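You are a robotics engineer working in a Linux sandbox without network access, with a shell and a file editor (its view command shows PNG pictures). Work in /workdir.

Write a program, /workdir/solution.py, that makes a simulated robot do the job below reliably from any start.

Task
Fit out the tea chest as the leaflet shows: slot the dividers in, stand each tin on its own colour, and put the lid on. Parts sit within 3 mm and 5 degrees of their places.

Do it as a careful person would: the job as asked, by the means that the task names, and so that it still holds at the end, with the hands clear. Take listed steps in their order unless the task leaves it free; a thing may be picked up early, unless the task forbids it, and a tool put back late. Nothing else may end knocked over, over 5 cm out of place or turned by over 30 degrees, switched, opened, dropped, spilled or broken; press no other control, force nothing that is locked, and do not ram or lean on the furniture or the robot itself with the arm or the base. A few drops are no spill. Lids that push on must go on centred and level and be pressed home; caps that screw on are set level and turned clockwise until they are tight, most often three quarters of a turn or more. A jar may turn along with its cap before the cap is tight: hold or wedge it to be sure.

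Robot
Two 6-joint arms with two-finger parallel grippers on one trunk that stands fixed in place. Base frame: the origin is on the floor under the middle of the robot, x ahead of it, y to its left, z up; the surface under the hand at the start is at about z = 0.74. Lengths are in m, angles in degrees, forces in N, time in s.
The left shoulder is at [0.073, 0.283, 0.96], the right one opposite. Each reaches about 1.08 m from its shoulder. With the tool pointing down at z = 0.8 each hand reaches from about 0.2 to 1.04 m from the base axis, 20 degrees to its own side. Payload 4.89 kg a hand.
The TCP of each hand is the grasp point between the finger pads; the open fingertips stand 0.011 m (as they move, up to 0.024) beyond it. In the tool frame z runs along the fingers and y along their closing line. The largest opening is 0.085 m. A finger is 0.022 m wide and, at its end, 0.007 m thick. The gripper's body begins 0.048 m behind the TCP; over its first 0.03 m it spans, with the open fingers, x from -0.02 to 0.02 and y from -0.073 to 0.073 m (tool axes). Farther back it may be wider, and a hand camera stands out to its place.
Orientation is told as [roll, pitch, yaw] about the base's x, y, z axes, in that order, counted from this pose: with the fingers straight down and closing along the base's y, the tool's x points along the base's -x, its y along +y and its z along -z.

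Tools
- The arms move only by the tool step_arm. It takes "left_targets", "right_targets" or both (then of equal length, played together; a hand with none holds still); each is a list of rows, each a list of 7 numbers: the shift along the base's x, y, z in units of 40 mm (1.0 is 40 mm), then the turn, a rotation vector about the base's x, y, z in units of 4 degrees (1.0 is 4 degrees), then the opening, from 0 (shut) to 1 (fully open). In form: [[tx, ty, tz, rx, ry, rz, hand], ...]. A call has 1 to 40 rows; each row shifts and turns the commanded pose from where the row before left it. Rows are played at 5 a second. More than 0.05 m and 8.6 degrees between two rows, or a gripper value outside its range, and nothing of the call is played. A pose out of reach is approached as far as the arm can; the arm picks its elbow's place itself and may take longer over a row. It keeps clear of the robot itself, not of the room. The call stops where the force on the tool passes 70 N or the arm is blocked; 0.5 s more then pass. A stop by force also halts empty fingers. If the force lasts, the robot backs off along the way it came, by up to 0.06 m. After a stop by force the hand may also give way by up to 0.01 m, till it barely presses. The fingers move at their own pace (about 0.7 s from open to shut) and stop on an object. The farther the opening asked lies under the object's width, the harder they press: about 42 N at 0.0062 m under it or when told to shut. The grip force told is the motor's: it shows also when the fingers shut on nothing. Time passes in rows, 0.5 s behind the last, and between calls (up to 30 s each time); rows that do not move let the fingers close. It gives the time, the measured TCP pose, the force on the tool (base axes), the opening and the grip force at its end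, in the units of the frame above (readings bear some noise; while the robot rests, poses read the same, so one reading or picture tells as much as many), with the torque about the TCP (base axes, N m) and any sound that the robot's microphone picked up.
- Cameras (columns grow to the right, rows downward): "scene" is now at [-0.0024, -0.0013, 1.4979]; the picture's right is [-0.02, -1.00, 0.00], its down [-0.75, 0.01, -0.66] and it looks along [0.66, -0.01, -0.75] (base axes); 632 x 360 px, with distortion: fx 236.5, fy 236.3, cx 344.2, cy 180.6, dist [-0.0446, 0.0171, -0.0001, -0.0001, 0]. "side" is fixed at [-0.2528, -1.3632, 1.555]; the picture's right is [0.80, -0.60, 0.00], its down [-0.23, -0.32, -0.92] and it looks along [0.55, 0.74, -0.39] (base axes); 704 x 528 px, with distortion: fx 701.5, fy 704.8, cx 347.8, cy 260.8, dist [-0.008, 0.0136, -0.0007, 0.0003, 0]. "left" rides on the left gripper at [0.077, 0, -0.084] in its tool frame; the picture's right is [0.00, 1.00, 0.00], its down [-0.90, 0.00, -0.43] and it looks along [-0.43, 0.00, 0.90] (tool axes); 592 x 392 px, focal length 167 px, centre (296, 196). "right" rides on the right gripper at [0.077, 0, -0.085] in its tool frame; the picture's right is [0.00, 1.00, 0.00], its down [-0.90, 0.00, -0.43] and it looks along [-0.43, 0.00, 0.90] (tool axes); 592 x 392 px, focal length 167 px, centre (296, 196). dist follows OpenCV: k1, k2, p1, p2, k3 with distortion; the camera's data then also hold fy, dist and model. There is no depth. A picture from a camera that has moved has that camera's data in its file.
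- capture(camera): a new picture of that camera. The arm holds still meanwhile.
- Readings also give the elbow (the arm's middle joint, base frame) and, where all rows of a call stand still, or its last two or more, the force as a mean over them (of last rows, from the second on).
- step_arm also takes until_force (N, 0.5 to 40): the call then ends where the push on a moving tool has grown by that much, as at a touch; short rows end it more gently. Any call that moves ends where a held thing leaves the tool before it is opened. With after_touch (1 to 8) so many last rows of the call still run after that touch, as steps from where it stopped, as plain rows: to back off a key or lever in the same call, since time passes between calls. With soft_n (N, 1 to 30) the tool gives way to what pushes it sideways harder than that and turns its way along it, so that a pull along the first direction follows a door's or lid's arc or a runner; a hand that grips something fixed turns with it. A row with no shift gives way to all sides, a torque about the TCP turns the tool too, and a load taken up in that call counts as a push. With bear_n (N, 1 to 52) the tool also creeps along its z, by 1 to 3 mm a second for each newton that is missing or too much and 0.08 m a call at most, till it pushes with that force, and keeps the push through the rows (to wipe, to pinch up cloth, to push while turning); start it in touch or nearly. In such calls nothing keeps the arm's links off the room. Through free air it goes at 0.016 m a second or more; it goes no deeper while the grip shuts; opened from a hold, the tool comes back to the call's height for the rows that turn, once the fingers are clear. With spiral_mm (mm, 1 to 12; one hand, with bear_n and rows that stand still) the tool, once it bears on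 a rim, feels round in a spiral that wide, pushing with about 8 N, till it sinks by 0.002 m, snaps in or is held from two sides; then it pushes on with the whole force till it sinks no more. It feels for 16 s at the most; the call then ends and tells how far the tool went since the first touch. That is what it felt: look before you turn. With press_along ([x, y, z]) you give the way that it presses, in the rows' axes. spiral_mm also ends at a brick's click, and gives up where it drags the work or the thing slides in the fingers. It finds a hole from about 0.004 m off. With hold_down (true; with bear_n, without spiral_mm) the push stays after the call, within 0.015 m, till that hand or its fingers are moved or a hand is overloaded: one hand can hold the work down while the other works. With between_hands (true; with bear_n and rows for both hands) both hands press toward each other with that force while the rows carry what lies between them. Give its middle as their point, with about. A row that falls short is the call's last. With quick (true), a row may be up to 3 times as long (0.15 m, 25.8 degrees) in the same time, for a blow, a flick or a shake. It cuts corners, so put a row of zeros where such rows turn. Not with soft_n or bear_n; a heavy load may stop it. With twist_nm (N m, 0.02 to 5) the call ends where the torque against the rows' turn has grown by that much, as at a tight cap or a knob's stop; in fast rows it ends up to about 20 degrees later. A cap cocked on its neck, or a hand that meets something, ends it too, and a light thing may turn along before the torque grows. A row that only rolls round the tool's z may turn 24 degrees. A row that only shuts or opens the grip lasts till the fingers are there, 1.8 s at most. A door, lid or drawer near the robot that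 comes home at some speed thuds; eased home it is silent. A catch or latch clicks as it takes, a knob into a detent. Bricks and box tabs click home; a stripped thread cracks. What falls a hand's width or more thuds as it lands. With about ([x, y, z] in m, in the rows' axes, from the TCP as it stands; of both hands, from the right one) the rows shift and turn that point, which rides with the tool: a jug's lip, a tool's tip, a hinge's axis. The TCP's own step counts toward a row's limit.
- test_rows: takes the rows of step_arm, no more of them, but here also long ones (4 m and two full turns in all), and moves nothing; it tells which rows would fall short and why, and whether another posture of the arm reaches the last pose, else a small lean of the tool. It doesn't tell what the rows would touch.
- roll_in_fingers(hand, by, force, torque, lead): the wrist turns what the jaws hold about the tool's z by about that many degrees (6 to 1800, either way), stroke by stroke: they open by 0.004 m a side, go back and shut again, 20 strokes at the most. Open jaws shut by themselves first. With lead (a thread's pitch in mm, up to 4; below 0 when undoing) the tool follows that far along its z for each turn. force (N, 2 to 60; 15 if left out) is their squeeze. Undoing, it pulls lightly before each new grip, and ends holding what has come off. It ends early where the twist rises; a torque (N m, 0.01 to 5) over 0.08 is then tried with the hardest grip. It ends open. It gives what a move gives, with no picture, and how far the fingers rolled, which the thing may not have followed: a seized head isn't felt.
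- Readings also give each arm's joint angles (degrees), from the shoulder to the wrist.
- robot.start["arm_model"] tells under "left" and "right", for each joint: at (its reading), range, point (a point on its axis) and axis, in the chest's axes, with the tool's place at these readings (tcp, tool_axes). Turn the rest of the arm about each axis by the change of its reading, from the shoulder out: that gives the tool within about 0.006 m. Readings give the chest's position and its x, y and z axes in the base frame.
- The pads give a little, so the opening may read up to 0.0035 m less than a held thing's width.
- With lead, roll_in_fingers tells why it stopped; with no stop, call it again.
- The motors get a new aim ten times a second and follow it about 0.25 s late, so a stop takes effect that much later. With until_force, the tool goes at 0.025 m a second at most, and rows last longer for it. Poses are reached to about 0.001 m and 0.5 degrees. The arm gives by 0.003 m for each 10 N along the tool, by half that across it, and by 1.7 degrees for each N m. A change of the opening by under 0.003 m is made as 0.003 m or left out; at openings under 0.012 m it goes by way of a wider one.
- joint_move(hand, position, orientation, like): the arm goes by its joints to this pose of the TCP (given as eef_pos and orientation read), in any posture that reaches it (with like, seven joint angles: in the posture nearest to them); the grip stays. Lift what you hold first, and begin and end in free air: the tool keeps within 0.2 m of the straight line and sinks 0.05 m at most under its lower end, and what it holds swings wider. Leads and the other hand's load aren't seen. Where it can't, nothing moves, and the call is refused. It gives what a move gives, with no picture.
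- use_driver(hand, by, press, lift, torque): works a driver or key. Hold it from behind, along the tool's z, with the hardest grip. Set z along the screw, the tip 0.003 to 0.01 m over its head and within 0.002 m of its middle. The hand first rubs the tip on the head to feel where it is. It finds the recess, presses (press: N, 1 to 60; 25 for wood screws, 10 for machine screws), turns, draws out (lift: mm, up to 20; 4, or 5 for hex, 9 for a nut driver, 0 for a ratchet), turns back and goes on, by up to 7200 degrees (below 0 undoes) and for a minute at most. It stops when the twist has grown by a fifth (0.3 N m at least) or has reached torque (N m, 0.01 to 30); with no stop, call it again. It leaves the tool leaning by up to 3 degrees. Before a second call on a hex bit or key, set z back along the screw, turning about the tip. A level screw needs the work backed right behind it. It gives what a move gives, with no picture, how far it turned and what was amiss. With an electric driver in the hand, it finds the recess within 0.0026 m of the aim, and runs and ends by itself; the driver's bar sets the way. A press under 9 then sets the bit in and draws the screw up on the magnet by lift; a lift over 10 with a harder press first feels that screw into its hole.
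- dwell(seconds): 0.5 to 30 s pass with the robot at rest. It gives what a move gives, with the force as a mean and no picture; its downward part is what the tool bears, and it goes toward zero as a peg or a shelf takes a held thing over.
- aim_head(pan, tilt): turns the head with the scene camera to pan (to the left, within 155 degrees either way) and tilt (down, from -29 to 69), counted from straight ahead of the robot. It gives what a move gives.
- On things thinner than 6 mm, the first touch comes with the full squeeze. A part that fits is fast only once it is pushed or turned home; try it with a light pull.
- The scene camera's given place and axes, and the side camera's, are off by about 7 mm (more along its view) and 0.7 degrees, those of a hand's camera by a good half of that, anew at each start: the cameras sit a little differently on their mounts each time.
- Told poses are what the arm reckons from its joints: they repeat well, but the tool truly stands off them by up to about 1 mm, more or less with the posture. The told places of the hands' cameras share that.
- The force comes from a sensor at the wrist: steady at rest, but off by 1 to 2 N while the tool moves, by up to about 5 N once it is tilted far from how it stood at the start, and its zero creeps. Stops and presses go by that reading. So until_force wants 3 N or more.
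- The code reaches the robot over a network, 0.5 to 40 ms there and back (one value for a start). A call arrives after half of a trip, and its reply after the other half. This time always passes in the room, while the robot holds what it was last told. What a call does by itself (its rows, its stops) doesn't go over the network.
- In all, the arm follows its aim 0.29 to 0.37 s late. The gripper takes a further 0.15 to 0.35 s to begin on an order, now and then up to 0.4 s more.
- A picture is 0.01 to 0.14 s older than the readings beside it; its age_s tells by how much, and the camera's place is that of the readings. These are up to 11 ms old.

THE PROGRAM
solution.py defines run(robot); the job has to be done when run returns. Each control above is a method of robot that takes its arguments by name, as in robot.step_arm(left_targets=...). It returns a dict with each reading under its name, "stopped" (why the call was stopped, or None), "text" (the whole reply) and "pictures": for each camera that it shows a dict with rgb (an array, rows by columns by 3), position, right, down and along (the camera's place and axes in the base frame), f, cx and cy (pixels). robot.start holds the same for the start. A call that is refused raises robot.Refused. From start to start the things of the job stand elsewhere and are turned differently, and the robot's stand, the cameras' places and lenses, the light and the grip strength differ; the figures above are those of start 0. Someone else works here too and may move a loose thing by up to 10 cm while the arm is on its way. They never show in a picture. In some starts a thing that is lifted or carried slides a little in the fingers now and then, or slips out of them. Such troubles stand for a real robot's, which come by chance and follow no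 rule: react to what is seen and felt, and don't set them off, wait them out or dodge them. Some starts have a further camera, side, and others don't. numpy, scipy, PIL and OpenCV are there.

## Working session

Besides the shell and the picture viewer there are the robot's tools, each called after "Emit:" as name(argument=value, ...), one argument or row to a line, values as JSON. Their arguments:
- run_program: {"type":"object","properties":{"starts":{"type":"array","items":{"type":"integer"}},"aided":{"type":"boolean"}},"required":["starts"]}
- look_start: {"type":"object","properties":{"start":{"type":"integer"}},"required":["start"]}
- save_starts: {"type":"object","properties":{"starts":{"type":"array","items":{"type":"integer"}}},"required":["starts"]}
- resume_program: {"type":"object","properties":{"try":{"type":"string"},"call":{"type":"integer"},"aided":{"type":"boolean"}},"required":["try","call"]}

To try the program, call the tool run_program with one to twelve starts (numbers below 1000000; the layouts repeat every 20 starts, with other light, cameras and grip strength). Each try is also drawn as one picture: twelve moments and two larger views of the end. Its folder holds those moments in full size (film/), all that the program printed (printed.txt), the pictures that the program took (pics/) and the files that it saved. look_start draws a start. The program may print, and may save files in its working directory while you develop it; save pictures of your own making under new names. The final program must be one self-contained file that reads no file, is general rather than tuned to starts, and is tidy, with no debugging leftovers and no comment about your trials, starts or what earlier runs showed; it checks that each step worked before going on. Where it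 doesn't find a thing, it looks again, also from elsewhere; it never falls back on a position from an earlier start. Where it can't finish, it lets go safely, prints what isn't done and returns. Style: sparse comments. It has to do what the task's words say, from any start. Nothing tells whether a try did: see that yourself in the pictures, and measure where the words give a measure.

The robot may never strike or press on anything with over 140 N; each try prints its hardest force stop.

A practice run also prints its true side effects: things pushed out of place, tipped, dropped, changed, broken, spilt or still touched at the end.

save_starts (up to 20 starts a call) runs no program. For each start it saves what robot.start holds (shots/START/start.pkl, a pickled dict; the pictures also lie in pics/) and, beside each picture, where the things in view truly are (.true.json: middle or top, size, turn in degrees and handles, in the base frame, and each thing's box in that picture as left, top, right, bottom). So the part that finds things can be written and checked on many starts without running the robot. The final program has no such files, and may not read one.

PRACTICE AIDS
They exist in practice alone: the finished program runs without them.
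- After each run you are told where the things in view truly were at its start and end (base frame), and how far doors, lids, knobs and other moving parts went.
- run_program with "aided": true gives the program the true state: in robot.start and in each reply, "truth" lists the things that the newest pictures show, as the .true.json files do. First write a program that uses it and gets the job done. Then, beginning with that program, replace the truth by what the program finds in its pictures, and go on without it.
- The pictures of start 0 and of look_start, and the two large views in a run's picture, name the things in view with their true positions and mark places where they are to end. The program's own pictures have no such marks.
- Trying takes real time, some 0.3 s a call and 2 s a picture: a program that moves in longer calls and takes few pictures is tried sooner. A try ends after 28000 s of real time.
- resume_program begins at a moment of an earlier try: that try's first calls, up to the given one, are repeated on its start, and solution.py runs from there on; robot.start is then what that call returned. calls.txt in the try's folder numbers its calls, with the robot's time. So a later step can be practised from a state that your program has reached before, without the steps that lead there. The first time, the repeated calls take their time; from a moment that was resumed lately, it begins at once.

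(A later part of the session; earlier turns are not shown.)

```bash
cd /workdir && cat src/a_base.py src/b_pictures.py
```

```text
"""Fits out the tea chest in the leaflet's order: long dividers, short dividers, tins row by row, lid.

Lengths are in metres and angles in degrees. A thing's pose is that of the middle of its foot.
"""
import itertools
import warnings

import cv2
import numpy as np
from scipy.optimize import differential_evolution, least_squares
from scipy.spatial.transform import Rotation

warnings.filterwarnings("ignore", "Gimbal lock")

TABLE_Z = 0.74
TRAY_FLOOR = 0.004

CHEST_HALF = (0.105, 0.099)
LINER_HALF = (0.091, 0.085)
LIP_HALF = (0.0995, 0.0935)
FLOOR, SHOULDER, RIM = 0.008, 0.034, 0.0426
CELL_PITCH = np.array([0.062, 0.058])
PATCH_PITCH = np.array([0.06186, 0.05783])
PATCH_HALF = (0.0254, 0.0237)

DIVIDER_LENGTH = {"long": 0.189, "short": 0.177}
DIVIDER_HEIGHT, DIVIDER_THICKNESS = 0.032, 0.004
# Kind, middle and direction of each divider in the chest's frame.
SLOTS = [("long", 0, 0.029, 0), ("long", 0, -0.029, 0), ("short", 0.031, 0, 90), ("short", -0.031, 0, 90)]

TIN_RADIUS, TIN_HEIGHT = 0.022, 0.056
# Column, row and colour of each tea's patch, in the order of the leaflet.
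TEAS = {
    "camomile": (1, 1, (140, 110, 22)),
    "ginger": (0, 1, (150, 70, 14)),
    "rooibos": (-1, 1, (112, 28, 18)),
    "assam": (1, 0, (36, 62, 104)),
    "sencha": (0, 0, (30, 88, 78)),
    "mint": (-1, 0, (46, 82, 28)),
    "oolong": (1, -1, (30, 28, 26)),
    "rose": (0, -1, (138, 82, 86)),
    "berry": (-1, -1, (56, 28, 60)),
}

LID_HALF = (0.105, 0.099)
LID_WALL, LID_HEIGHT, KNOB_TOP = 0.005, 0.039, 0.064

CREAM = np.array([150.0, 122.0, 88.0])
WOOD = np.array([132.0, 92.0, 57.0])
DIVIDER_COLOUR = {"long": np.array([56.0, 40.0, 32.0]), "short": np.array([150.0, 122.0, 92.0])}

UP = np.array([0.0, 0.0, 1.0])
ALL_AXES = ("x", "y", "z", "yaw", "pitch", "roll")


class Trouble(Exception):
    """Something that keeps the job from going on."""


# ---------------------------------------------------------------- geometry

def wrap(angle, period=360):
    return (angle + period / 2) % period - period / 2


def best_of(scored):
    return max(scored, key=lambda item: item[-1])


class Pose:
    """A place and an attitude. The yaw isn't wrapped, so that it tells how far a wrist is wound."""

    def __init__(self, x=0.0, y=0.0, z=0.0, yaw=0.0, pitch=0.0, roll=0.0):
        self.values = np.array([x, y, z, yaw, pitch, roll], float)
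        self.x, self.y, self.z, self.yaw, self.pitch, self.roll = self.values
        self.place = self.values[:3]
        self.axes = Rotation.from_euler("ZYX", self.values[3:], degrees=True).as_matrix()

    @staticmethod
    def of(place, axes, near_yaw):
        yaw, pitch, roll = Rotation.from_matrix(axes).as_euler("ZYX", degrees=True)
        return Pose(*place, near_yaw + wrap(yaw - near_yaw), pitch, roll)

    def __mul__(self, other):
        return Pose.of(self.world(other.place), self.axes @ other.axes, self.yaw + other.yaw)

    def __invert__(self):
        return Pose.of(self.local(np.zeros(3)), self.axes.T, -self.yaw)

    def world(self, points):
        return np.asarray(points, float) @ self.axes.T + self.place

    def local(self, points):
        return (np.asarray(points, float) - self.place) @ self.axes

    def but(self, **changes):
        return Pose(**{**dict(zip(ALL_AXES, self.values)), **changes})

    def raised(self, height):
        return self.but(z=self.z + height)

    def apart(self, other):
        return float(np.hypot(self.x - other.x, self.y - other.y))


def cell_pose(chest, tea):
    return chest * Pose(*(CELL_PITCH * TEAS[tea][:2]), FLOOR)


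def slot_pose(chest, slot):
    _, x, y, yaw = slot
    return chest * Pose(x, y, FLOOR, yaw)


def box(pose, half_x, half_y, height):
    return pose, np.array([-half_x, -half_y, 0]), np.array([half_x, half_y, height])


def corners(solid):
    pose, low, high = solid
    return pose.world(list(itertools.product(*zip(low, high))))


def walls(pose, half, thickness, height):
    return [box(pose * Pose(yaw=yaw) * Pose(half[axis] - thickness / 2), thickness / 2, half[1 - axis], height)
            for axis, yaw in ((0, 0), (1, 90), (0, 180), (1, 270))]


def lid_walls(pose):
    return walls(pose, LID_HALF, LID_WALL, LID_HEIGHT)


def divider_box(pose, kind):
    return box(pose, DIVIDER_LENGTH[kind] / 2 + 0.001, DIVIDER_THICKNESS, DIVIDER_HEIGHT + 0.001)


def tin_boxes(pose):
    return [box(pose * Pose(yaw=yaw), TIN_RADIUS + 0.001, 0.01, TIN_HEIGHT + 0.001) for yaw in (0, 45, 90, 135)]


def unblocked(eye, points, boxes):
    """Which points are seen from the eye past all the boxes."""
    clear = np.ones(len(points), bool)
    for pose, low, high in boxes:
        start = pose.local(eye)
        ray = pose.local(points) - start
        ray[np.abs(ray) < 1e-9] = 1e-9
        a, b = (low - start) / ray, (high - start) / ray
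        enter, leave = np.minimum(a, b).max(1), np.maximum(a, b).min(1)
        clear &= (enter > leave) | (enter > 0.985) | (leave < 0)
    return clear


def clearance(points, boxes):
    """The least gap between the points and the boxes, below zero if one lies within."""
    return min(np.maximum(low - pose.local(points), pose.local(points) - high).max(-1).min() for pose, low, high in boxes)


def outside(points, boxes, margin=0.0):
    """Which points lie, seen from above, beside all the boxes."""
    clear = np.ones(points.shape[:-1], bool)
    for pose, _, high in boxes:
        clear &= (np.abs(pose.local(points))[..., :2] > high[:2] + margin).any(-1)
    return clear


# ---------------------------------------------------------------- pictures

class View:
    """A picture with its camera. mount corrects the told place: a shift and a turn in the camera's axes."""

    def __init__(self, picture, mount=(0,) * 6, gain=1.0, opening=None):
        self.picture, self.opening = picture, opening
        self.rgb = picture["rgb"].astype(np.float32) * np.float32(gain)
        self.smooth = cv2.GaussianBlur(self.rgb, (0, 0), 0.7)
        u, _, v = np.linalg.svd(np.array([picture[axis] for axis in ("right", "down", "along")], float))
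        self.told_axes = u @ v
        self.remount(mount)

    def remount(self, mount):
        self.eye = np.asarray(self.picture["position"], float) + np.asarray(mount[:3]) @ self.told_axes
        self.axes = Rotation.from_rotvec(mount[3:], degrees=True).as_matrix() @ self.told_axes

    def project(self, points):
        picture = self.picture
        seen = (np.asarray(points, float) - self.eye) @ self.axes.T
        xy = seen[..., :2] / np.maximum(seen[..., 2:], 1e-4)
        if picture.get("dist") is not None:
            r2 = np.minimum((xy ** 2).sum(-1, keepdims=True), 3)
            xy = xy * (1 + picture["dist"][0] * r2 + picture["dist"][1] * r2 ** 2)
        return xy * [picture["f"], picture.get("fy", picture["f"])] + [picture["cx"] - 0.5, picture["cy"] - 0.5]

    def shows(self, pixels):
        """Which pixels lie in the picture and beside the camera's own gripper."""
        height, width = self.rgb.shape[:2]
        u, v = pixels[..., 0], pixels[..., 1]
        inside = (u > 4) & (u < width - 5) & (v > 4) & (v < height - 5)
        if self.opening is None:
            return inside
        f = self.picture["f"]
        x, y = np.abs(u - self.picture["cx"]) / f, (v - self.picture["cy"]) / f
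        past_tips = y < 0.04 + 0.8 * self.opening + 0.55 * np.maximum(x - 0.52, 0)
        between = (x < self.opening * 3.9 - 0.035) & (y < 0.7)
        return inside & (past_tips | between)

    def sees(self, points, boxes=()):
        return self.shows(self.project(points)) & unblocked(self.eye, points, boxes)

    def sample(self, pixels, sharp=False):
        grid = np.clip(pixels, -9, 9999).astype(np.float32).reshape(len(pixels), -1, 2)
        image = self.rgb if sharp else self.smooth
        colours = cv2.remap(image, grid[..., 0], grid[..., 1], cv2.INTER_LINEAR, borderMode=cv2.BORDER_REPLICATE)
        return colours.reshape(*pixels.shape[:-1], 3)

    def colour(self, points, boxes=()):
        """The median colour at those of the points that are in sight, or None."""
        seen = self.sees(points, boxes)
        return np.median(self.sample(self.project(points[seen])), 0) if seen.sum() >= 3 else None

    def plan(self, middle, half, step):
        """The level plane around a pose as a map, x along the columns and y along the rows.

        Returns its points, their colours and which of them the picture shows.
        """
        axis = np.arange(-round(half / step), round(half / step) + 1) * step
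        x, y = np.meshgrid(middle.x + axis, middle.y + axis)
        points = np.stack([x, y, np.full_like(x, middle.z)], -1)
        pixels = self.project(points)
        return points, self.sample(pixels, sharp=True), self.shows(pixels)


def tint(rgb, light=0.3):
    """Colour features that depend little on shade."""
    logs = np.log(np.asarray(rgb, np.float32) + 8)
    return np.stack([logs[..., 0] - logs[..., 1], logs[..., 2] - logs[..., 1], light * logs.mean(-1)], -1)


def likeness(rgb, colour, spread, light=0.3):
    return np.exp(-((tint(rgb, light) - tint(colour, light)) ** 2).sum(-1) / (2 * spread ** 2))


# ---------------------------------------------------------------- edge fitting
# An edge model is an array of rows: point, tangent, outward direction, colour step outward (zeros: any step).

WIDE_REACHES = (16, 10, 6, 4, 2.5, 2.5)


def edge_line(start, end, outward, contrast=(0, 0, 0), count=9):
    start, end = np.array(start, float), np.array(end, float)
    tangent = (end - start) / np.linalg.norm(end - start)
    step = np.array(contrast, float) / max(np.linalg.norm(contrast), 1e-9)
    return np.hstack([np.linspace(start, end, count), np.tile(np.r_[tangent, outward, step], (count, 1))])


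def edge_rectangle(middle, half, contrast=(0, 0, 0), count=9, part=0.8):
    sides = []
    for outward in np.array([[1.0, 0, 0], [0, 1, 0], [-1, 0, 0], [0, -1, 0]]):
        centre = middle + outward * [*half, 0]
        along = np.cross(UP, outward) * [*half, 0] * part
        sides.append(edge_line(centre - along, centre + along, outward, contrast, count))
    return np.vstack(sides)


def circle(count):
    angles = np.arange(count) * 2 * np.pi / count
    return np.c_[np.cos(angles), np.sin(angles), np.zeros(count)]


def edge_circle(radius, height, count=72):
    outward = circle(count)
    return np.hstack([radius * outward + height * UP, np.cross(UP, outward), outward, 0 * outward])


class Sighting:
    """Where a picture shows the edges of a model, looked for within reach pixels of the given pose."""

    def __init__(self, view, edges, pose, reach, boxes=()):
        edges = edges[view.sees(pose.world(edges[:, :3]), boxes)]
        points = pose.world(edges[:, :3])
        pixels = view.project(points)
        self.view, self.expected = view, len(edges)
        self.edges, self.pixels, self.normals = edges, pixels, pixels
        if not self.expected:
            return
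        along, outward = (view.project(points + 1e-4 * edges[:, k:k + 3] @ pose.axes.T) - pixels for k in (3, 6))
        along /= np.linalg.norm(along, axis=1, keepdims=True) + 1e-12
        normals = along[:, ::-1] * [1, -1]
        normals *= np.sign((normals * outward).sum(1, keepdims=True))
        offsets = np.arange(-reach - 0.75, reach + 0.76, 0.25)
        line = pixels[:, None] + offsets[:, None] * normals[:, None]
        profile = sum(view.sample(line + shift * along[:, None]) for shift in (-1, 0, 1)) / 3
        slope, offsets = profile[:, 6:] - profile[:, :-6], offsets[3:-3]
        signed = (slope * edges[:, None, 9:]).sum(-1)
        strength = np.where(edges[:, 9:].any(1)[:, None], signed, np.linalg.norm(slope, axis=-1))
        peaks = np.zeros_like(strength)
        middle = strength[:, 1:-1]
        peaks[:, 1:-1] = middle * (middle >= strength[:, :-2]) * (middle >= strength[:, 2:])
        best = (peaks * (1 - 0.5 * (offsets / reach) ** 2)).argmax(1)
        top = peaks[np.arange(len(best)), best]
        weight = np.clip(strength - 0.7 * top[:, None], 0, None) * (np.abs(offsets - offsets[best, None]) < 1.6)
        shift = (weight * offsets).sum(1) / (weight.sum(1) + 1e-9)
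        found = top > 3
        self.edges, self.normals = edges[found], normals[found]
        self.pixels = (pixels + shift[:, None] * normals)[found]

    def misses(self, pose):
        return ((self.view.project(pose.world(self.edges[:, :3])) - self.pixels) * self.normals).sum(1)

    def support(self, pose):
        return (np.abs(self.misses(pose)) < 0.8).sum() / max(self.expected, 1)


def fit_pose(views, model, pose, free=("x", "y", "yaw"), reaches=(6, 4, 2.5, 2.5)):
    """Fits the free parts of a pose, in its own axes. model(pose) gives edges and the boxes that may hide them.

    Returns the pose and the share of its visible edges that the pictures bear out.
    """
    unit = np.array([0.001 if name in ("x", "y", "z") else 0.5 for name in free])

    def shifted(change):
        return pose * Pose(**dict(zip(free, change * unit)))

    def misses(change):
        trial = shifted(change)
        return np.concatenate([sighting.misses(trial) for sighting in sightings] + [0.02 * change])

    for reach in reaches:
        edges, boxes = model(pose)
        sightings = [Sighting(view, edges, pose, reach, boxes) for view in views]
        if sum(len(sighting.edges) for sighting in sightings) < 10:
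            return pose, 0.0
        pose = shifted(least_squares(misses, np.zeros(len(free)), loss="cauchy", f_scale=reach / 6).x)
    return pose, min(sighting.support(pose) for sighting in sightings)
```

```bash
cd /workdir && cat src/c_chest.py src/d_wood.py src/e_tins.py
```

```text
# ---------------------------------------------------------------- the chest

def chest_boxes(chest, slots=(), teas=()):
    boxes = walls(chest, np.subtract(LIP_HALF, 0.001), 0.008, RIM)
    boxes += [divider_box(slot_pose(chest, slot), slot[0]) for slot in slots]
    return boxes + [part for tea in teas for part in tin_boxes(cell_pose(chest, tea))]


def chest_model(slots=(), teas=(), others=()):
    """The chest with these slots and cells filled; others are further boxes in the way."""
    parts = [edge_rectangle(np.r_[PATCH_PITCH * (column, row), FLOOR], PATCH_HALF, CREAM - colour, 7)
             for tea, (column, row, colour) in TEAS.items() if tea not in teas]
    if slots:
        parts.append(edge_rectangle(UP * RIM, LINER_HALF, count=36, part=0.93))
        parts.append(edge_rectangle(UP * SHOULDER, CHEST_HALF, count=24, part=0.93))
    edges = np.vstack(parts)
    return lambda pose: (edges, chest_boxes(pose, slots, teas) + list(others))


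def chest_probes(teas):
    """Points of the chest and the colours that they show from above."""
    probes = []
    for tea, (column, row, colour) in TEAS.items():
        z, spread = (FLOOR + TIN_HEIGHT, 0.011) if tea in teas else (FLOOR, 0.014)
        probes += [(*(CELL_PITCH * (column, row) + (dx, dy)), z, *tint(colour))
                   for dx in (-spread, spread) for dy in (-spread, spread)]
    rim = edge_rectangle(UP * RIM, np.add(LINER_HALF, 0.005), count=5)
    return np.array(probes + [(*point, *tint(WOOD)) for point in rim[:, :3]])


def correlation(seen, expected, weight):
    """Normalised correlation over the first axis, each colour feature about its own mean."""
    count = weight.sum(0) + 1e-6
    seen, expected = (weight * (a - (weight * a).sum(0) / count) for a in (seen, expected))
    energy = ((seen ** 2).sum((0, -1)) + 0.3) * ((expected ** 2).sum((0, -1)) + 0.3)
    return (seen * expected).sum((0, -1)) / np.sqrt(energy)


def search_chest(view, near, half, teas=(), yaws=np.arange(-180, 180, 10), step=0.006):
    """The pose at which the picture is most like the chest, and how like it is."""
    probes, margin = chest_probes(teas), int(0.15 / step)
    maps = {}
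    for z in set(probes[:, 2]):
        points, rgb, valid = view.plan(near.raised(z), half + margin * step, step)
        maps[z] = tint(cv2.blur(rgb, (3, 3))), valid[..., None].astype(np.float32)
    size = len(points) - 2 * margin
    best, best_score = near, -1
    for yaw in yaws:
        corners = np.round(Pose(yaw=yaw).world(probes[:, :3]) / step).astype(int) + margin
        seen, weight = (np.array([maps[z][k][row:row + size, column:column + size]
                                  for z, (column, row, _) in zip(probes[:, 2], corners)]) for k in (0, 1))
        score = correlation(seen, probes[:, None, None, 3:].astype(np.float32), weight)
        score *= np.minimum(weight.mean((0, -1)) / 0.6, 1)
        row, column = np.unravel_index(score.argmax(), score.shape)
        if score[row, column] > best_score:
            best, best_score = Pose(*points[row + margin, column + margin, :2], near.z, yaw), score[row, column]
    if step > 0.003:
        return search_chest(view, best, 0.012, teas, best.yaw + np.arange(-10, 11, 2), 0.002)
    return best, float(best_score)


def calibrate(views, chests):
    """The camera's mount and the chest's pose that agree with several views of the empty chest."""
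    model, state = chest_model(), np.r_[np.zeros(6), chests[-1].values[:4]]
    unit = np.array([0.001] * 3 + [0.2] * 3 + [0.001] * 3 + [0.5])

    def misses(change):
        trial = state + change * unit
        for view in views:
            view.remount(trial[:6])
        return np.concatenate([sighting.misses(Pose(*trial[6:])) for sighting in sightings])

    for _ in range(3):
        sightings = [Sighting(view, model(chest)[0], chest, 2.5, chest_boxes(chest))
                     for view, chest in zip(views, chests)]
        state = state + unit * least_squares(misses, np.zeros(10), loss="cauchy", f_scale=0.5).x
        misses(np.zeros(10))
        chests = [Pose(*state[6:])] * len(views)
    return state[:6], chests[0], min(sighting.support(chests[0]) for sighting in sightings)


def white_balance(views, chest):
    """The gains that bring the lines between the patches to their nominal colour."""
    lines = chest.world(edge_rectangle(UP * FLOOR, CELL_PITCH / 2, count=15, part=2)[:, :3])
    colours = [view.colour(lines, chest_boxes(chest)) for view in views]
    return CREAM / np.median([colour for colour in colours if colour is not None], 0)


# ---------------------------------------------------------------- dividers, lid and wall

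def ridges(rgb, colour, step, width, light):
    """How much each place of a map looks like a strip of wood of this colour, under this width."""
    rgb = cv2.GaussianBlur(rgb, (0, 0), 0.001 / step)
    warmth = np.maximum(rgb[..., 0] - 0.8 * rgb[..., 2], 0)
    disc = cv2.getStructuringElement(cv2.MORPH_ELLIPSE, (int(width / step) | 1,) * 2)
    above = cv2.morphologyEx(warmth, cv2.MORPH_TOPHAT, disc)
    crest = np.clip(4 * warmth / (cv2.dilate(warmth, disc) + 1) - 2.4, 0, 1)
    return np.minimum(above / (warmth + 16) / 0.25, 1) * crest * likeness(rgb, colour, 0.25, light)


def sweep(feature, points, lines, yaws, step, allowed):
    """The best pose on a map for a figure of weighted lines (start, end, weight), and its score."""
    radius = int(0.16 / step)
    dots = np.vstack([np.c_[np.linspace(start, end, 150), np.full(150, weight / 150)] for start, end, weight in lines])
    best, best_score = None, -np.inf
    for yaw in yaws:
        kernel = np.zeros((2 * radius + 1,) * 2, np.float32)
        columns, rows = np.round(dots[:, :2] @ Pose(yaw=yaw).axes[:2, :2].T / step).astype(int).T + radius
        np.add.at(kernel, (rows, columns), dots[:, 2])
        score = cv2.filter2D(feature.astype(np.float32), -1, kernel, borderType=cv2.BORDER_CONSTANT) * allowed
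        at = np.unravel_index(score.argmax(), score.shape)
        if score[at] > best_score:
            best, best_score = Pose(*points[at], yaw), float(score[at])
    return best, best_score


def search_divider(view, kind, near, half, avoid=(), yaws=np.arange(-90, 90, 1.5), step=0.0015):
    points, rgb, valid = view.plan(near.raised(DIVIDER_HEIGHT), half + 0.1, step)
    clear = outside(points, avoid, 0.004)
    end = DIVIDER_LENGTH[kind] / 2
    lines = [((-end, 0), (end, 0), 1)]
    lines += [((side * (end + 0.002), 0), (side * (end + 0.009), 0), -0.15) for side in (-1, 1)]
    allowed = clear & (np.abs(points - near.place)[..., :2] < half).all(-1)
    strips = ridges(rgb, DIVIDER_COLOUR[kind], step, 0.018, 0.5) * valid * clear
    pose, score = sweep(strips, points, lines, yaws, step, allowed)
    return pose.raised(-DIVIDER_HEIGHT), score


def kind_of(view, divider):
    """The long dividers are of dark wood and the short ones of light wood."""
    colour = view.colour(divider.world(np.linspace((-0.08, 0, DIVIDER_HEIGHT), (0.08, 0, DIVIDER_HEIGHT), 60)))
    return None if colour is None else "long" if colour[1] < 62 else "short"


def divider_model(kind, held=False):
    """The flanks of a divider's top edge."""
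    end, side, top = DIVIDER_LENGTH[kind] / 2 - 0.008, DIVIDER_THICKNESS / 2, DIVIDER_HEIGHT
    fall = (0, 0, 0) if held else (-1, -0.4, 0.2) if kind == "long" else (-1, -1, -1)
    edges = np.vstack([edge_line((-end, sign * side, top), (end, sign * side, top), (0, sign, 0), fall, 50)
                       for sign in (-1, 1)])
    return lambda pose: (edges[np.abs(np.abs(edges[:, 0]) - 0.031) > 0.006], ())


def find_end(view, kind, pose, reach=0.02, step=0.00025):
    """The divider's pose, shifted along itself to where its near end shows, and how clearly it does."""
    along = np.arange(-reach - 0.01, reach + 0.01, step) - DIVIDER_LENGTH[kind] / 2
    x, y = np.meshgrid(along, [-0.004, -0.0008, 0, 0.0008, 0.004])
    pixels = view.project(pose.world(np.dstack([x, y, 0 * x + DIVIDER_HEIGHT])))
    colours = tint(view.sample(pixels) + 6, 0.5)
    strip = colours[1:4].mean(0)
    relief = np.tanh(np.minimum(*(np.linalg.norm(strip - colours[k], axis=1) for k in (0, 4))) / 0.15)
    wide, fine = int(0.01 / step), int(0.0015 / step)
    jumps = np.zeros(len(along))
    for k in range(fine, len(along) - fine):
        jumps[k] = np.tanh(np.linalg.norm(strip[k:k + fine].mean(0) - strip[k - fine:k].mean(0)) / 0.4)
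    best, best_score = 0, -1.0
    for k in np.flatnonzero(view.shows(pixels[2, wide - 2 * fine:-wide - 2 * fine])) + wide:
        rise = relief[k:k + wide].mean() - relief[k - 2 * fine:k].mean()
        score = max(jumps[k] - jumps[k + 2 * fine:k + 2 * wide].max(), 0) * rise
        if score > best_score:
            best, best_score = along[k] - step / 2 + DIVIDER_LENGTH[kind] / 2, float(score)
    return pose * Pose(best), best_score


def search_lid(view, near, half, avoid=(), step=0.002):
    points, rgb, valid = view.plan(near.raised(LID_HEIGHT), half + 0.13, step)
    clear = outside(points, avoid)
    x, y = np.subtract(LID_HALF, LID_WALL / 2)
    corners = [(x, y), (-x, y), (-x, -y), (x, -y)]
    lines = [(corners[k - 1], corners[k], 0.25) for k in range(4)]
    strips = ridges(rgb, WOOD, step, 0.012, 0.3) * valid * clear
    pose, score = sweep(strips, points, lines, np.arange(-180, 0, 1.5), step, clear)
    return pose.raised(-LID_HEIGHT), score


def lid_model(pose):
    inner = edge_rectangle(UP * LID_HEIGHT, np.subtract(LID_HALF, LID_WALL), (1, 0.3, -0.3), 30, 0.92)
    outer = edge_rectangle(UP * LID_HEIGHT, LID_HALF, (-0.8, 0.3, 0.5), 30, 0.92)
    return np.vstack([inner, outer]), [box(pose, 0.013, 0.013, KNOB_TOP)]


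def measure_lid(views, guesses):
    """The lid's pose that the views bear out best, tilted only if it clearly is, and how well they do."""
    fits = []
    for guess in guesses:
        level = fit_pose(views, lid_model, guess, ALL_AXES[:4], WIDE_REACHES)
        tilted, support = fit_pose(views, lid_model, level[0], ALL_AXES, WIDE_REACHES)
        fits += [level, (tilted, support - 0.07)]
    return best_of(fits)


def search_wall(view, table, step=0.003):
    """Where on the left the green table ends at the wall, and how clearly it does."""
    points, rgb, valid = view.plan(Pose(0.65, 0.65, table), 0.24, step)
    redness = cv2.GaussianBlur(tint(rgb)[..., 0], (0, 0), 1)
    rise = (np.clip(redness[6:] - redness[:-6], -0.1, 0.25) * valid[3:-3]).mean(1)
    row = np.convolve(rise, np.ones(5), "same").argmax()
    return points[row + 3, 0, 1], float(rise[row])


# ---------------------------------------------------------------- the tins

TOP_RADIUS, TOP_EDGE = 0.0217, 0.055
GREY = np.array([1.14, 1.0, 0.86])
# The hue of each tin's top, and how far shade and glare may shift it.
HUES = {"camomile": (49, 18), "ginger": (27, 18), "rooibos": (8, 18), "assam": (219, 25),
        "sencha": (183, 30), "mint": (114, 45), "rose": (335, 70), "berry": (277, 50)}
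NAME_SCALES = (0.77, 0.805)


def search_discs(view, near, half, step=0.00125):
    """The places of tins whose tops show round, on the level of a pose and around it, the clearest first."""
    points, rgb, valid = view.plan(near.raised(TIN_HEIGHT), half + TOP_RADIUS, step)
    dy, dx = np.gradient(np.log(cv2.GaussianBlur(rgb, (0, 0), 1) + 20), axis=(0, 1))
    slope = ((dx + 1j * dy) ** 2).sum(-1) * valid / ((dx ** 2 + dy ** 2).sum(-1) + 0.03 ** 2)
    radius = TOP_RADIUS / step
    axis = np.arange(-round(radius) - 2, round(radius) + 3)
    offset = axis + 1j * axis[:, None]
    ring = np.exp(-0.5 * ((np.abs(offset) - radius) / 0.6) ** 2 + 2j * np.angle(offset))
    ring /= np.abs(ring).sum()
    score = sum(cv2.filter2D(part(slope).astype(np.float32), -1, part(ring).astype(np.float32),
                             borderType=cv2.BORDER_CONSTANT) for part in (np.real, np.imag))
    peaks = (score > 0.45) & (score >= cv2.dilate(score, (np.abs(offset) < 1.8 * radius).astype(np.uint8)))
    return [Pose(x, y, near.z) for x, y, _ in points[peaks][np.argsort(-score[peaks])]]


def teas_like(colour):
    """The teas whose tins may show this colour, each with how far it is off."""
    if colour is None:
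        return {}
    hue, saturation, value = cv2.cvtColor(np.float32([[colour / GREY]]), cv2.COLOR_RGB2HSV)[0, 0]
    misses = {tea: abs(wrap(hue - usual)) / spread for tea, (usual, spread) in HUES.items() if saturation * value > 8}
    return {tea: miss for tea, miss in {**misses, "oolong": saturation * value / 28}.items() if miss < 1}


def top_colour(view, tin):
    return view.colour(tin.world(np.vstack([radius * circle(36) for radius in (0.015, 0.018)]) + UP * TIN_HEIGHT))


def tin_model(pose):
    return edge_circle(TOP_RADIUS, TOP_EDGE), ()


def name_points(pose, scale=1.0, margin=0):
    x, y = np.meshgrid(np.arange(-45 - margin, 46 + margin), np.arange(-15 - margin, 16 + margin))
    return pose.world(np.dstack([x, y, 0 * x]) * 0.0005 * scale)


def lettering(view, points):
    grey = np.log(view.sample(view.project(points)).mean(-1) + 20)
    return grey - cv2.GaussianBlur(grey, (0, 0), 5)


def read_patches(views, chest):
    """The name printed on each patch, as a template for the same name on its tin."""
    names = {}
    for tea, (column, row, _) in TEAS.items():
        points = name_points(chest * Pose(*(PATCH_PITCH * (column, row)), FLOOR))
        shares = [view.sees(points[::5, ::5].reshape(-1, 3), chest_boxes(chest)).mean() for view in views]
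        names[tea] = np.mean([lettering(view, points) for view, share in zip(views, shares) if share == max(shares)], 0)
    return names


def read_name(view, tin, name):
    """The tin's pose, turned as the name on its top runs, and how well that name matches."""
    def match(yaw, scale, detail=lambda image: image):
        seen = lettering(view, name_points(tin.but(yaw=yaw) * Pose(z=TIN_HEIGHT), scale, 4))
        return float(cv2.matchTemplate(detail(seen), detail(name), cv2.TM_CCOEFF_NORMED).max())

    rough = max(range(0, 360, 5), key=lambda yaw: match(yaw, NAME_SCALES[1]))
    trials = [(rough + flip + change, scale) for flip in (0, 180) for change in range(-5, 6) for scale in NAME_SCALES]
    yaw, scale = max(trials, key=lambda trial: match(*trial) + match(*trial, lambda image: np.diff(image, axis=1)))
    return tin.but(yaw=wrap(yaw)), match(yaw, scale)


def identify(view, tin, names):
    """The tea that a tin's colour and name tell, the tin's pose with the name's turn, and how well the name matches."""
    misses = teas_like(top_colour(view, tin))
    readings = [(tea, *read_name(view, tin, names[tea])) for tea in misses]
    return max(readings, key=lambda reading: reading[2] - 0.25 * misses[reading[0]], default=(None, tin, 0.0))
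```

```bash
cd /workdir && cat src/f_fallen.py src/g_arm.py src/z_dev.py src/zz_drop.py exp_div.py
```

```text
# ---------------------------------------------------------------- tins that have fallen
# Here a tin's pose is that of its centre, with z toward its top.

# The hue of each tin's paint and its spread, its least saturation, and its least chroma before the chest's wood.
PAINTS = {"camomile": (48, 11, 0.5, 44), "ginger": (25, 9, 0.6, 68), "rooibos": (7, 12, 0.5, 32),
          "assam": (220, 20, 0.25, 14), "sencha": (172, 28, 0.27, 14), "mint": (108, 32, 0.33, 18),
          "rose": (347, 27, 0.2, 22), "berry": (286, 32, 0.22, 12)}
BAND = 0.016


def outline(view, points):
    """The mask of the picture that the convex hull of the points covers."""
    mask = np.zeros(view.rgb.shape[:2], np.uint8)
    hull = cv2.convexHull(np.int32(np.clip(view.project(points), -2000, 2000) * 16))
    return cv2.fillConvexPoly(mask, hull, 1, shift=4)


def paint(view, tea, chest):
    """For each pixel: 1 for this tea's paint, a little under 0 for anything else, 0 where that can't be told."""
    hue, saturation, value = cv2.split(cv2.cvtColor(view.smooth / np.float32(GREY), cv2.COLOR_RGB2HSV))
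    chroma = saturation * value
    before_wood = outline(view, corners(box(chest, *CHEST_HALF, RIM)))
    paints = {name: (np.abs(wrap(hue - usual)) < spread) & (saturation > least) & (chroma > faintest / (2 - before_wood))
              for name, (usual, spread, least, faintest) in PAINTS.items()}
    paints["rose"] &= (saturation < 0.5) & (value > 55)
    paints["oolong"] = (value < 34) & (chroma < 8)
    patch = corners(box(cell_pose(chest, tea), *np.add(PATCH_HALF, 0.002), 0))
    told = view.shows(np.indices(hue.shape)[::-1].transpose(1, 2, 0)) & ~outline(view, patch)
    return np.float32(np.where(paints[tea], 1, np.where(sum(paints.values()), -0.05, -0.3)) * told)


def search_paint(views, tea, chest, near, step=0.004):
    """Where a blot of this paint and of a tin's size shows best, on the level of a pose and the nearer to it the better."""
    points = views[0].plan(Pose(0.55, 0.2, near.z), 0.36, step)[0]
    maps = np.array([cv2.remap(paint(view, tea, chest), np.float32(view.project(points)), None, cv2.INTER_NEAREST)
                     for view in views])
    painted = (maps > 0).sum(0) / ((maps != 0).sum(0) + 0.3)
    score = cv2.GaussianBlur(painted, (0, 0), 0.016 / step) - cv2.GaussianBlur(painted, (0, 0), 0.045 / step)
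    score /= 1 + (np.linalg.norm(points - near.place, axis=-1) / 0.2) ** 2
    return Pose(*points[np.unravel_index(score.argmax(), score.shape)]) if score.max() > 0.02 else None


def fit_fallen(views, tea, chest, near):
    """The tin's pose at which its outline takes in its paint best, and how well."""
    rims = np.vstack([TIN_RADIUS * circle(16) + end * UP * TIN_HEIGHT / 2 for end in (-1, 1)])
    maps = [paint(view, tea, chest) for view in views]
    areas = [outline(view, near.world(rims)).sum() + 1 for view in views]

    def tin_at(values):
        return Pose(*near.place + values[:3], values[3], 0, values[4])

    def loss(values):
        points = tin_at(values).world(rims)
        return -np.mean([cv2.sumElems(painted * outline(view, points))[0] / area
                         for view, painted, area in zip(views, maps, areas)])

    bounds = [(-0.05, 0.05), (-0.05, 0.05), (0, 0.055), (-110, 110), (-110, 110)]
    best = differential_evolution(loss, bounds, popsize=14, maxiter=80, tol=0.002, seed=0, polish=False)
    return tin_at(best.x), -best.fun


def band_shows(views, tin):
    """How clearly a metal band runs round the tin where it would if this end were its top."""
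    heights, around = BAND + np.arange(-0.007, 0.0071, 0.0005), circle(48)
    points = tin.world(TIN_RADIUS * around[:, None] + heights[:, None] * UP)
    lines = []
    for view in views:
        toward = view.eye - points[:, 0]
        facing = ((around @ tin.axes.T) * toward).sum(1) > 0.3 * np.linalg.norm(toward, axis=1)
        colours = tint(view.sample(view.project(points), sharp=True))[facing & view.sees(points[:, 0])]
        before, on, after = colours[:, :-10], colours[:, 5:-5], colours[:, 10:]
        contrast = np.linalg.norm(on - (before + after) / 2, axis=-1) - np.linalg.norm(before - after, axis=-1)
        lines.append(np.maximum(contrast, 0).sum(0).max())
    return sum(lines)


def search_room(view, table, step=0.004):
    """The place in front of the things that has the most bare table around it."""
    points, rgb, valid = view.plan(Pose(0.38, 0.12, table), 0.2, step)
    colours = tint(cv2.GaussianBlur(rgb, (0, 0), 1.5), 0.12)
    bare = valid & (np.linalg.norm(colours - np.median(colours[valid & (points[..., 0] > 0.3)], 0), axis=-1) < 0.09)
    room = cv2.distanceTransform(np.uint8(bare), cv2.DIST_L2, 5) * step
    score = np.minimum(room, 0.08) - 0.15 * np.linalg.norm(points[..., :2] - (0.38, 0.12), axis=-1)
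    at = np.unravel_index(score.argmax(), score.shape)
    return Pose(*points[at]), float(room[at])


def tin_grips():
    """Poses of the hand in a tin's frame that take it by its sides or by its ends, each with the width gripped."""
    for spin in range(0, 360, 10):
        for roll in (90, -90):
            yield Pose(yaw=spin, roll=roll) * Pose(z=0.018), TIN_HEIGHT
        for slope in range(-170, 181, 10):
            back = 0.012 + 0.011 * abs(np.cos(np.radians(slope))) ** 3
            for shift in np.linspace(-1, 1, 5) * (0.011 + 0.008 * abs(np.sin(np.radians(slope)))):
                yield Pose(z=shift, yaw=spin, pitch=slope) * Pose(z=back), 2 * TIN_RADIUS


def set_down(held, room):
    """The hand's pose that stands the held tin at a place if the wrist can lean so far, or else lays it across."""
    x, y, z = held.axes[:, 2]
    pitches = [wrap(tilt - np.degrees(np.arctan2(x, z))) for tilt in (0, 90, -90, 180)]
    hand = Pose() if abs(y) > 0.7 else Pose(yaw=-90, pitch=next(pitch for pitch in pitches if -43 < pitch < 53))
    tin = hand * held
    height = TIN_HEIGHT / 2 if abs(tin.axes[2, 2]) > 0.7 else TIN_RADIUS
    return Pose(*room.raised(height).place - tin.place, hand.yaw, hand.pitch)


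# ---------------------------------------------------------------- the arms

MAX_OPENING = 0.085
CAMERA = Pose(-0.077, 0, 0.084)
RESOLUTION = np.array([0.00045] * 3 + [0.3] * 3)


def tip_depth(opening):
    """How far the fingertips stand beyond the TCP."""
    return 0.024 - 0.013 * (opening / MAX_OPENING) ** 2.7


def hand_points(opening):
    """Points on the lower faces of fingers, linkage, body and camera."""
    half, tip = opening / 2, -tip_depth(opening)
    faces = [((-0.011, 0.011), (half, half + 0.007), tip), ((-0.011, 0.011), (half, half + 0.013), tip + 0.009),
             ((-0.013, 0.013), (half, half + 0.022), 0.022), ((-0.02, 0.02), (0, 0.073), 0.048),
             ((-0.04, 0.04), (0, 0.045), 0.09), ((-0.105, -0.05), (0, 0.04), 0.065)]
    return np.array([(x, side * y, z) for xs, ys, z in faces for side in (-1, 1)
                     for x in np.linspace(*xs, 4) for y in np.linspace(*ys, 4)])


def eye_at(eye):
    """The pose of the hand that puts its camera at this pose."""
    return eye * ~CAMERA


class Setback(Trouble):
    """Something that another attempt may get past."""


class Slip(Setback):
    """What the hand held has left it."""


class Arm:
    def __init__(self, robot, side):
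        self.robot, self.side = robot, side
        self.mount, self.gain, self.table = np.zeros(6), 1.0, TABLE_Z
        self.read(robot.start)
        self.aim, self.asked_opening = self.pose, MAX_OPENING
        self.load = self.taken_at = None
        self.lead = np.zeros(3)

    def read(self, reply):
        self.pose = Pose(*reply[self.side + "_eef_pos"], *reply[self.side + "_orientation"][::-1])
        self.opening = reply[self.side + "_width"]

    def path(self, stops, stride):
        """Poses from the present aim through the stops, a row apart."""
        poses = [self.aim]
        for stop in stops:
            change = stop.values - poses[-1].values
            count = max(np.linalg.norm(change[:3]) / stride, np.linalg.norm(change[3:]) / min(stride * 500, 7.5), 1)
            poses += [Pose(*values) for values in np.linspace(poses[-1].values, stop.values, int(np.ceil(count)) + 1)[1:]]
        return poses

    def play(self, poses, **options):
        """Goes through the poses; tells why it was stopped, if it was."""
        for first in range(0, len(poses) - 1, 40):
            part = poses[first:first + 41]
            rows = [[*((b.place - a.place) / 0.04).tolist(),
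                     *(Rotation.from_matrix(b.axes @ a.axes.T).as_rotvec(degrees=True) / 4).tolist(),
                     self.asked_opening / MAX_OPENING] for a, b in zip(part, part[1:])]
            reply = self.robot.step_arm(**{self.side + "_targets": rows}, **options)
            self.read(reply)
            stopped = reply["stopped"] or ""
            self.aim = self.pose if stopped else part[-1]
            if "row's line" in stopped:
                line = np.vstack([np.linspace(a.values, b.values, 20) for a, b in zip(part, part[1:])])
                gaps = (line - self.pose.values) * [1, 1, 1, 0.001, 0.001, 0.001]
                self.aim = Pose(*line[np.linalg.norm(gaps, axis=1).argmin()])
            if self.load and ("left the tool" in stopped or self.opening < self.load / 2):
                self.load = None
                raise Slip(f"a part slipped out of the {self.side} hand")
            if stopped:
                return stopped
        return None

    def move(self, *stops, stride=None, rest=2):
        """Goes through the stops in free air. Resting at the last, it also makes up for any drift of the aim."""
        stride = stride or (0.016 if self.load else 0.03)
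        for _ in range(3):
            stopped = self.play(self.path(stops + stops[-1:] * rest, stride))
            if stopped and "left the tool" in stopped:
                continue
            if stopped:
                raise Setback(f"the {self.side} arm was stopped: {stopped}")
            miss = self.pose.values - self.aim.values
            miss[3] = wrap(miss[3])
            if np.linalg.norm(miss[:3]) > 0.006:
                self.aim = Pose(*self.aim.values + miss)
                raise Setback(f"the {self.side} arm fell short of its aim")
            if not rest:
                return
            drift = miss - np.clip(miss, -RESOLUTION, RESOLUTION)
            self.aim, stops = Pose(*self.aim.values + drift), stops[-1:]
            if (np.abs(drift) < 0.6 * RESOLUTION).all():
                return

    def feel(self, *stops, force, stride=0.004):
        """Goes slowly through the stops until it meets this force; tells whether it did."""
        return bool(self.play(self.path(stops, stride), until_force=force))

    def travel(self, stop, height):
        """Goes to a pose, crossing over at no less than this height."""
        stops = [stop]
        if stop.apart(self.aim) > 0.012 or abs(stop.yaw - self.aim.yaw) > 8:
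            if stop.z < height:
                stops.insert(0, stop.but(z=height))
            if self.aim.z < height - 0.003:
                stops.insert(0, self.aim.but(z=height))
        self.move(*stops)

    def set_opening(self, opening):
        self.asked_opening, self.load = float(opening), None
        self.play([self.aim] * 4)

    def grip(self, width, tolerance):
        """Shuts the fingers; tells whether they hold something of this width, and opens them again if not."""
        before = self.asked_opening
        self.set_opening(0)
        if abs(self.opening - width) > tolerance:
            self.set_opening(before)
            return False
        self.load, self.taken_at = self.opening, self.aim
        return True

    def look(self):
        picture = self.robot.capture(camera=self.side)["pictures"][self.side]
        return View(picture, self.mount, self.gain, self.opening)




# ======================= practice only =======================
import pickle as _pickle, traceback as _tb, time as _time
np.set_printoptions(precision=4, suppress=True, linewidth=200)
Pose.__repr__ = lambda p: "<%.1f %.1f %.1f | %.1f %.1f %.1f>" % (*(p.place * 1000), *p.values[3:])
_S = dict(views=[], n=0, truth={}, t=0, last=None, tag=('calib',), out=[], multi={})
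def _p(*a):
    _S['out'].append(' '.join(str(x) for x in a))
def log(*a):
    _p(f"[{_S['n']} {_S['t']:.0f}s]", *[round(float(x), 4) if isinstance(x, (float, np.floating)) else x for x in a])
def tag(*a):
    _S['tag'] = a
def truth(name):
    ts = [t for k, v in _S['multi'].items() if k.startswith(name) or k.endswith(name) for t in v]
    return [Pose(*t['centre'][:2], t['foot_top_z'][0], t['yaw']) for t in ts]
class _Spy:
    def __init__(s, r): s._r, s.start, s.Refused = r, r.start, r.Refused; s._truth(r.start)
    def _truth(s, o):
        ts = o.get('truth') or []
        for k in {t['name'] for t in ts}:
            _S['multi'][k] = [t for t in ts if t['name'] == k]
        for t in ts:
            k = t['name']; v = (t['centre'], t['yaw'], t['tilt'])
            olds = _S['truth'].setdefault(k, [])
            if any(np.linalg.norm(np.subtract(old[0], v[0])) < 0.0018 and abs(old[1] - v[1]) < 2 for old in olds): continue
            if _S['n']: _p('      TRUTH', k, v)
            if 'divider' not in k: olds.clear()
            olds.append(v)
        if ts: _S['last'] = ts
    def __getattr__(s, name):
        def call(**kw):
            o = getattr(s._r, name)(**kw); _S['n'] += 1; _S['t'] = o.get('time_s', _S['t'])
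            if name == 'step_arm':
                h = 'left' if 'left_targets' in kw else 'right'
                known = ('time_s', 'left_', 'right_', 'chest', 'head', 'stops so far', 'left joints allow', 'right joints allow')
                extra = [l[:230].replace('the force on the tool changed by as much as was asked; the commanded pose now lies on the row\'s line, as far along as the tool got', 'TOUCH') for l in o['text'].split('\n') if not l.startswith(known)]
                _p(f"   {_S['n']} {h[0]} {len(kw[h+'_targets'])}r", o[h+'_eef_pos'], o[h+'_orientation'], 'w', o[h+'_width'], o[h+'_gripper_force'], 'F', o[h+'_wrist_force'], o[h+'_wrist_torque'], *extra)
            s._truth(o)
            return o
        return call
_look = Arm.look
def _look2(self):
    v = _look(self)
    name = f"w{_S['n']:03d}_{self.side[0]}.png"
    cv2.imwrite(name, v.picture['rgb'][..., ::-1])
    _S['views'].append(dict(n=_S['n'], file=name, side=self.side, picture={k: x for k, x in v.picture.items() if k != 'rgb'}, mount=self.mount, gain=self.gain, opening=self.opening, pose=self.pose.values, truth=_S['last'], tag=_S['tag']))
    return v
Arm.look = _look2
_run = run
def run(robot):
    t0 = _time.process_time()
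    try: _run(_Spy(robot))
    except Exception: _p(_tb.format_exc()); print(_tb.format_exc().strip().split('\n')[-1][:150])
    finally:
        _pickle.dump(_S['views'], open('views.pkl', 'wb'))
        open('log.txt', 'w').write('\n'.join(_S['out']) + '\n')
        print('END calls', _S['n'], 'cpu', round(_time.process_time() - t0))
_play = Arm.play
def _play2(self, poses, **k):
    r = _play(self, poses, **k)
    d = (self.pose.values - self.aim.values) * [1000, 1000, 1000, 1, 1, 1]; d[3] = wrap(d[3])
    for i in range(len(_S['out']) - 1, -1, -1):
        if _S['out'][i].startswith(f"   {_S['n']} "): _S['out'][i] += ' ERR ' + ' '.join('%.1f' % a for a in d); break
    return r
Arm.play = _play2

def _inhand(arm):
    best = None
    for t in _S['last'] or []:
        if any(w in t['name'] for w in ('tin', 'divider', 'lid')):
            p = ~arm.pose * Pose(*t['centre'], t['yaw'])
            if np.linalg.norm(p.place) < 0.07 and (best is None or np.linalg.norm(p.place) < np.linalg.norm(best[0].place)): best = p, t
    return best
_play3 = Arm.play
def _play4(self, poses, **k):
    r = _play3(self, poses, **k)
    if self.asked_opening == 0:
        b = _inhand(self)
        _p('        HELD', b and (b[1]['name'], b[0], 'tilt', b[1]['tilt']))
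    return r
Arm.play = _play4

# ======================= practice only: made-up drops =======================
_D = dict(rng=None, left=None, plan=None, done={})
_grip0 = Arm.grip
def _grip1(self, width, tolerance):
    ok = _grip0(self, width, tolerance)
    key = _D.get('key')
    if ok and key is not None and _D['plan'](key) and not _D['done'].get(key):
        _D['done'][key] = True
        _D['left'] = _D['rng'].uniform(*_D.get('early',(3, 10))) if _D['rng'].random() < 0.8 else _D['rng'].uniform(10, 22)
        log('NOTE drop planned', key, _D['left'])
    return ok
Arm.grip = _grip1
class _Dropper:
    def __init__(s, r): s._r, s.start, s.Refused = r, r.start, r.Refused
    def __getattr__(s, name):
        def call(**kw):
            if name == 'step_arm' and _D['left'] is not None:
                h = 'left' if 'left_targets' in kw else 'right'
                rows = [list(r) for r in kw[h + '_targets']]
                if rows[0][6] > 0: _D['left'] = None
                elif _D['left'] < len(rows) + 2.5:
                    k = min(int(_D['left']), len(rows)); _D['left'] = None
                    rows = (rows + [[0] * 7 for _ in range(4)])[:min(k + 3, 40)]
                    for r in rows[k:]: r[6] = (_D['w'] + 0.007) / 0.085
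                    kw[h + '_targets'] = rows
                    o = dict(getattr(s._r, name)(**kw)); o['stopped'] = 'the held thing left the tool'
                    return o
                else: _D['left'] -= len(rows) + 2.5
            o = getattr(s._r, name)(**kw)
            if name == 'step_arm': _D['w'] = o[('left' if 'left_targets' in kw else 'right') + '_width']
            return o
        return call
_run2 = run
def run(robot):
    _D['rng'] = np.random.default_rng(int(abs(robot.start['left_eef_pos'][0]) * 1e4 + robot.start['pictures']['scene']['rgb'].mean() * 100) + SEED)
    _run2(_Dropper(robot))
_attempt0 = Job.attempt
def _attempt1(self, step, *a):
    if step.__name__ in ('fit_divider', 'stand_tin', 'close_chest'): _D['key'] = (step.__name__, *a)
    return _attempt0(self, step, *a)
Job.attempt = _attempt1
SEED = 1
_D['plan'] = lambda key: True
def _exp(self):
    self.chest = search_chest(View(self.robot.start["pictures"]["scene"]), Pose(0.62, 0, self.table), 0.3)[0]
    self.left.move(self.left.aim.but(y=min(self.left.aim.y, 0.3)), rest=0)
    self.work_with(self.right)
    self.attempt(self.calibrate)
    def divs(): return [t for t in _S['last'] if 'divider' in t['name']]
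    for slot in SLOTS:
        for k in range(5):
            _D['key'] = ('fit_divider', slot, k)
            try: self.fit_divider(slot); break
            except Slip:
                self.withdraw(); self.arm.asked_opening = MAX_OPENING
                tag('x'); self.look_from(Pose(.56,self.chest.y-.15,self.table+.3))
                off=[t for t in divs() if (t['tilt']>2 or abs(t['centre'][2]-.76)>.002) and not(t['tilt']<2 and abs(t['centre'][2]-.764)<.002)]
                log('NOTE outcome',slot[0],[(t['name'][:5],t['centre'],t['yaw'],t['tilt'],t['foot_top_z']) for t in off])
                if off:
                    x,y,_=off[0]['centre']; tag('dropped',slot[0])
                    for dx,dy,yaw in ((-.06,-.08,0),(-.06,0,0),(-.06,.08,0),(0,.07,-90),(0,-.07,90)):
                        self.look_from(Pose(x+dx,y+dy,self.table+.22,yaw))
                    return
            except Setback as e: log('SETBACK', e); self.withdraw()
        else:
            _D['key']=None; self.attempt(lambda: self.fit_divider(slot))
Job.run = _exp
```

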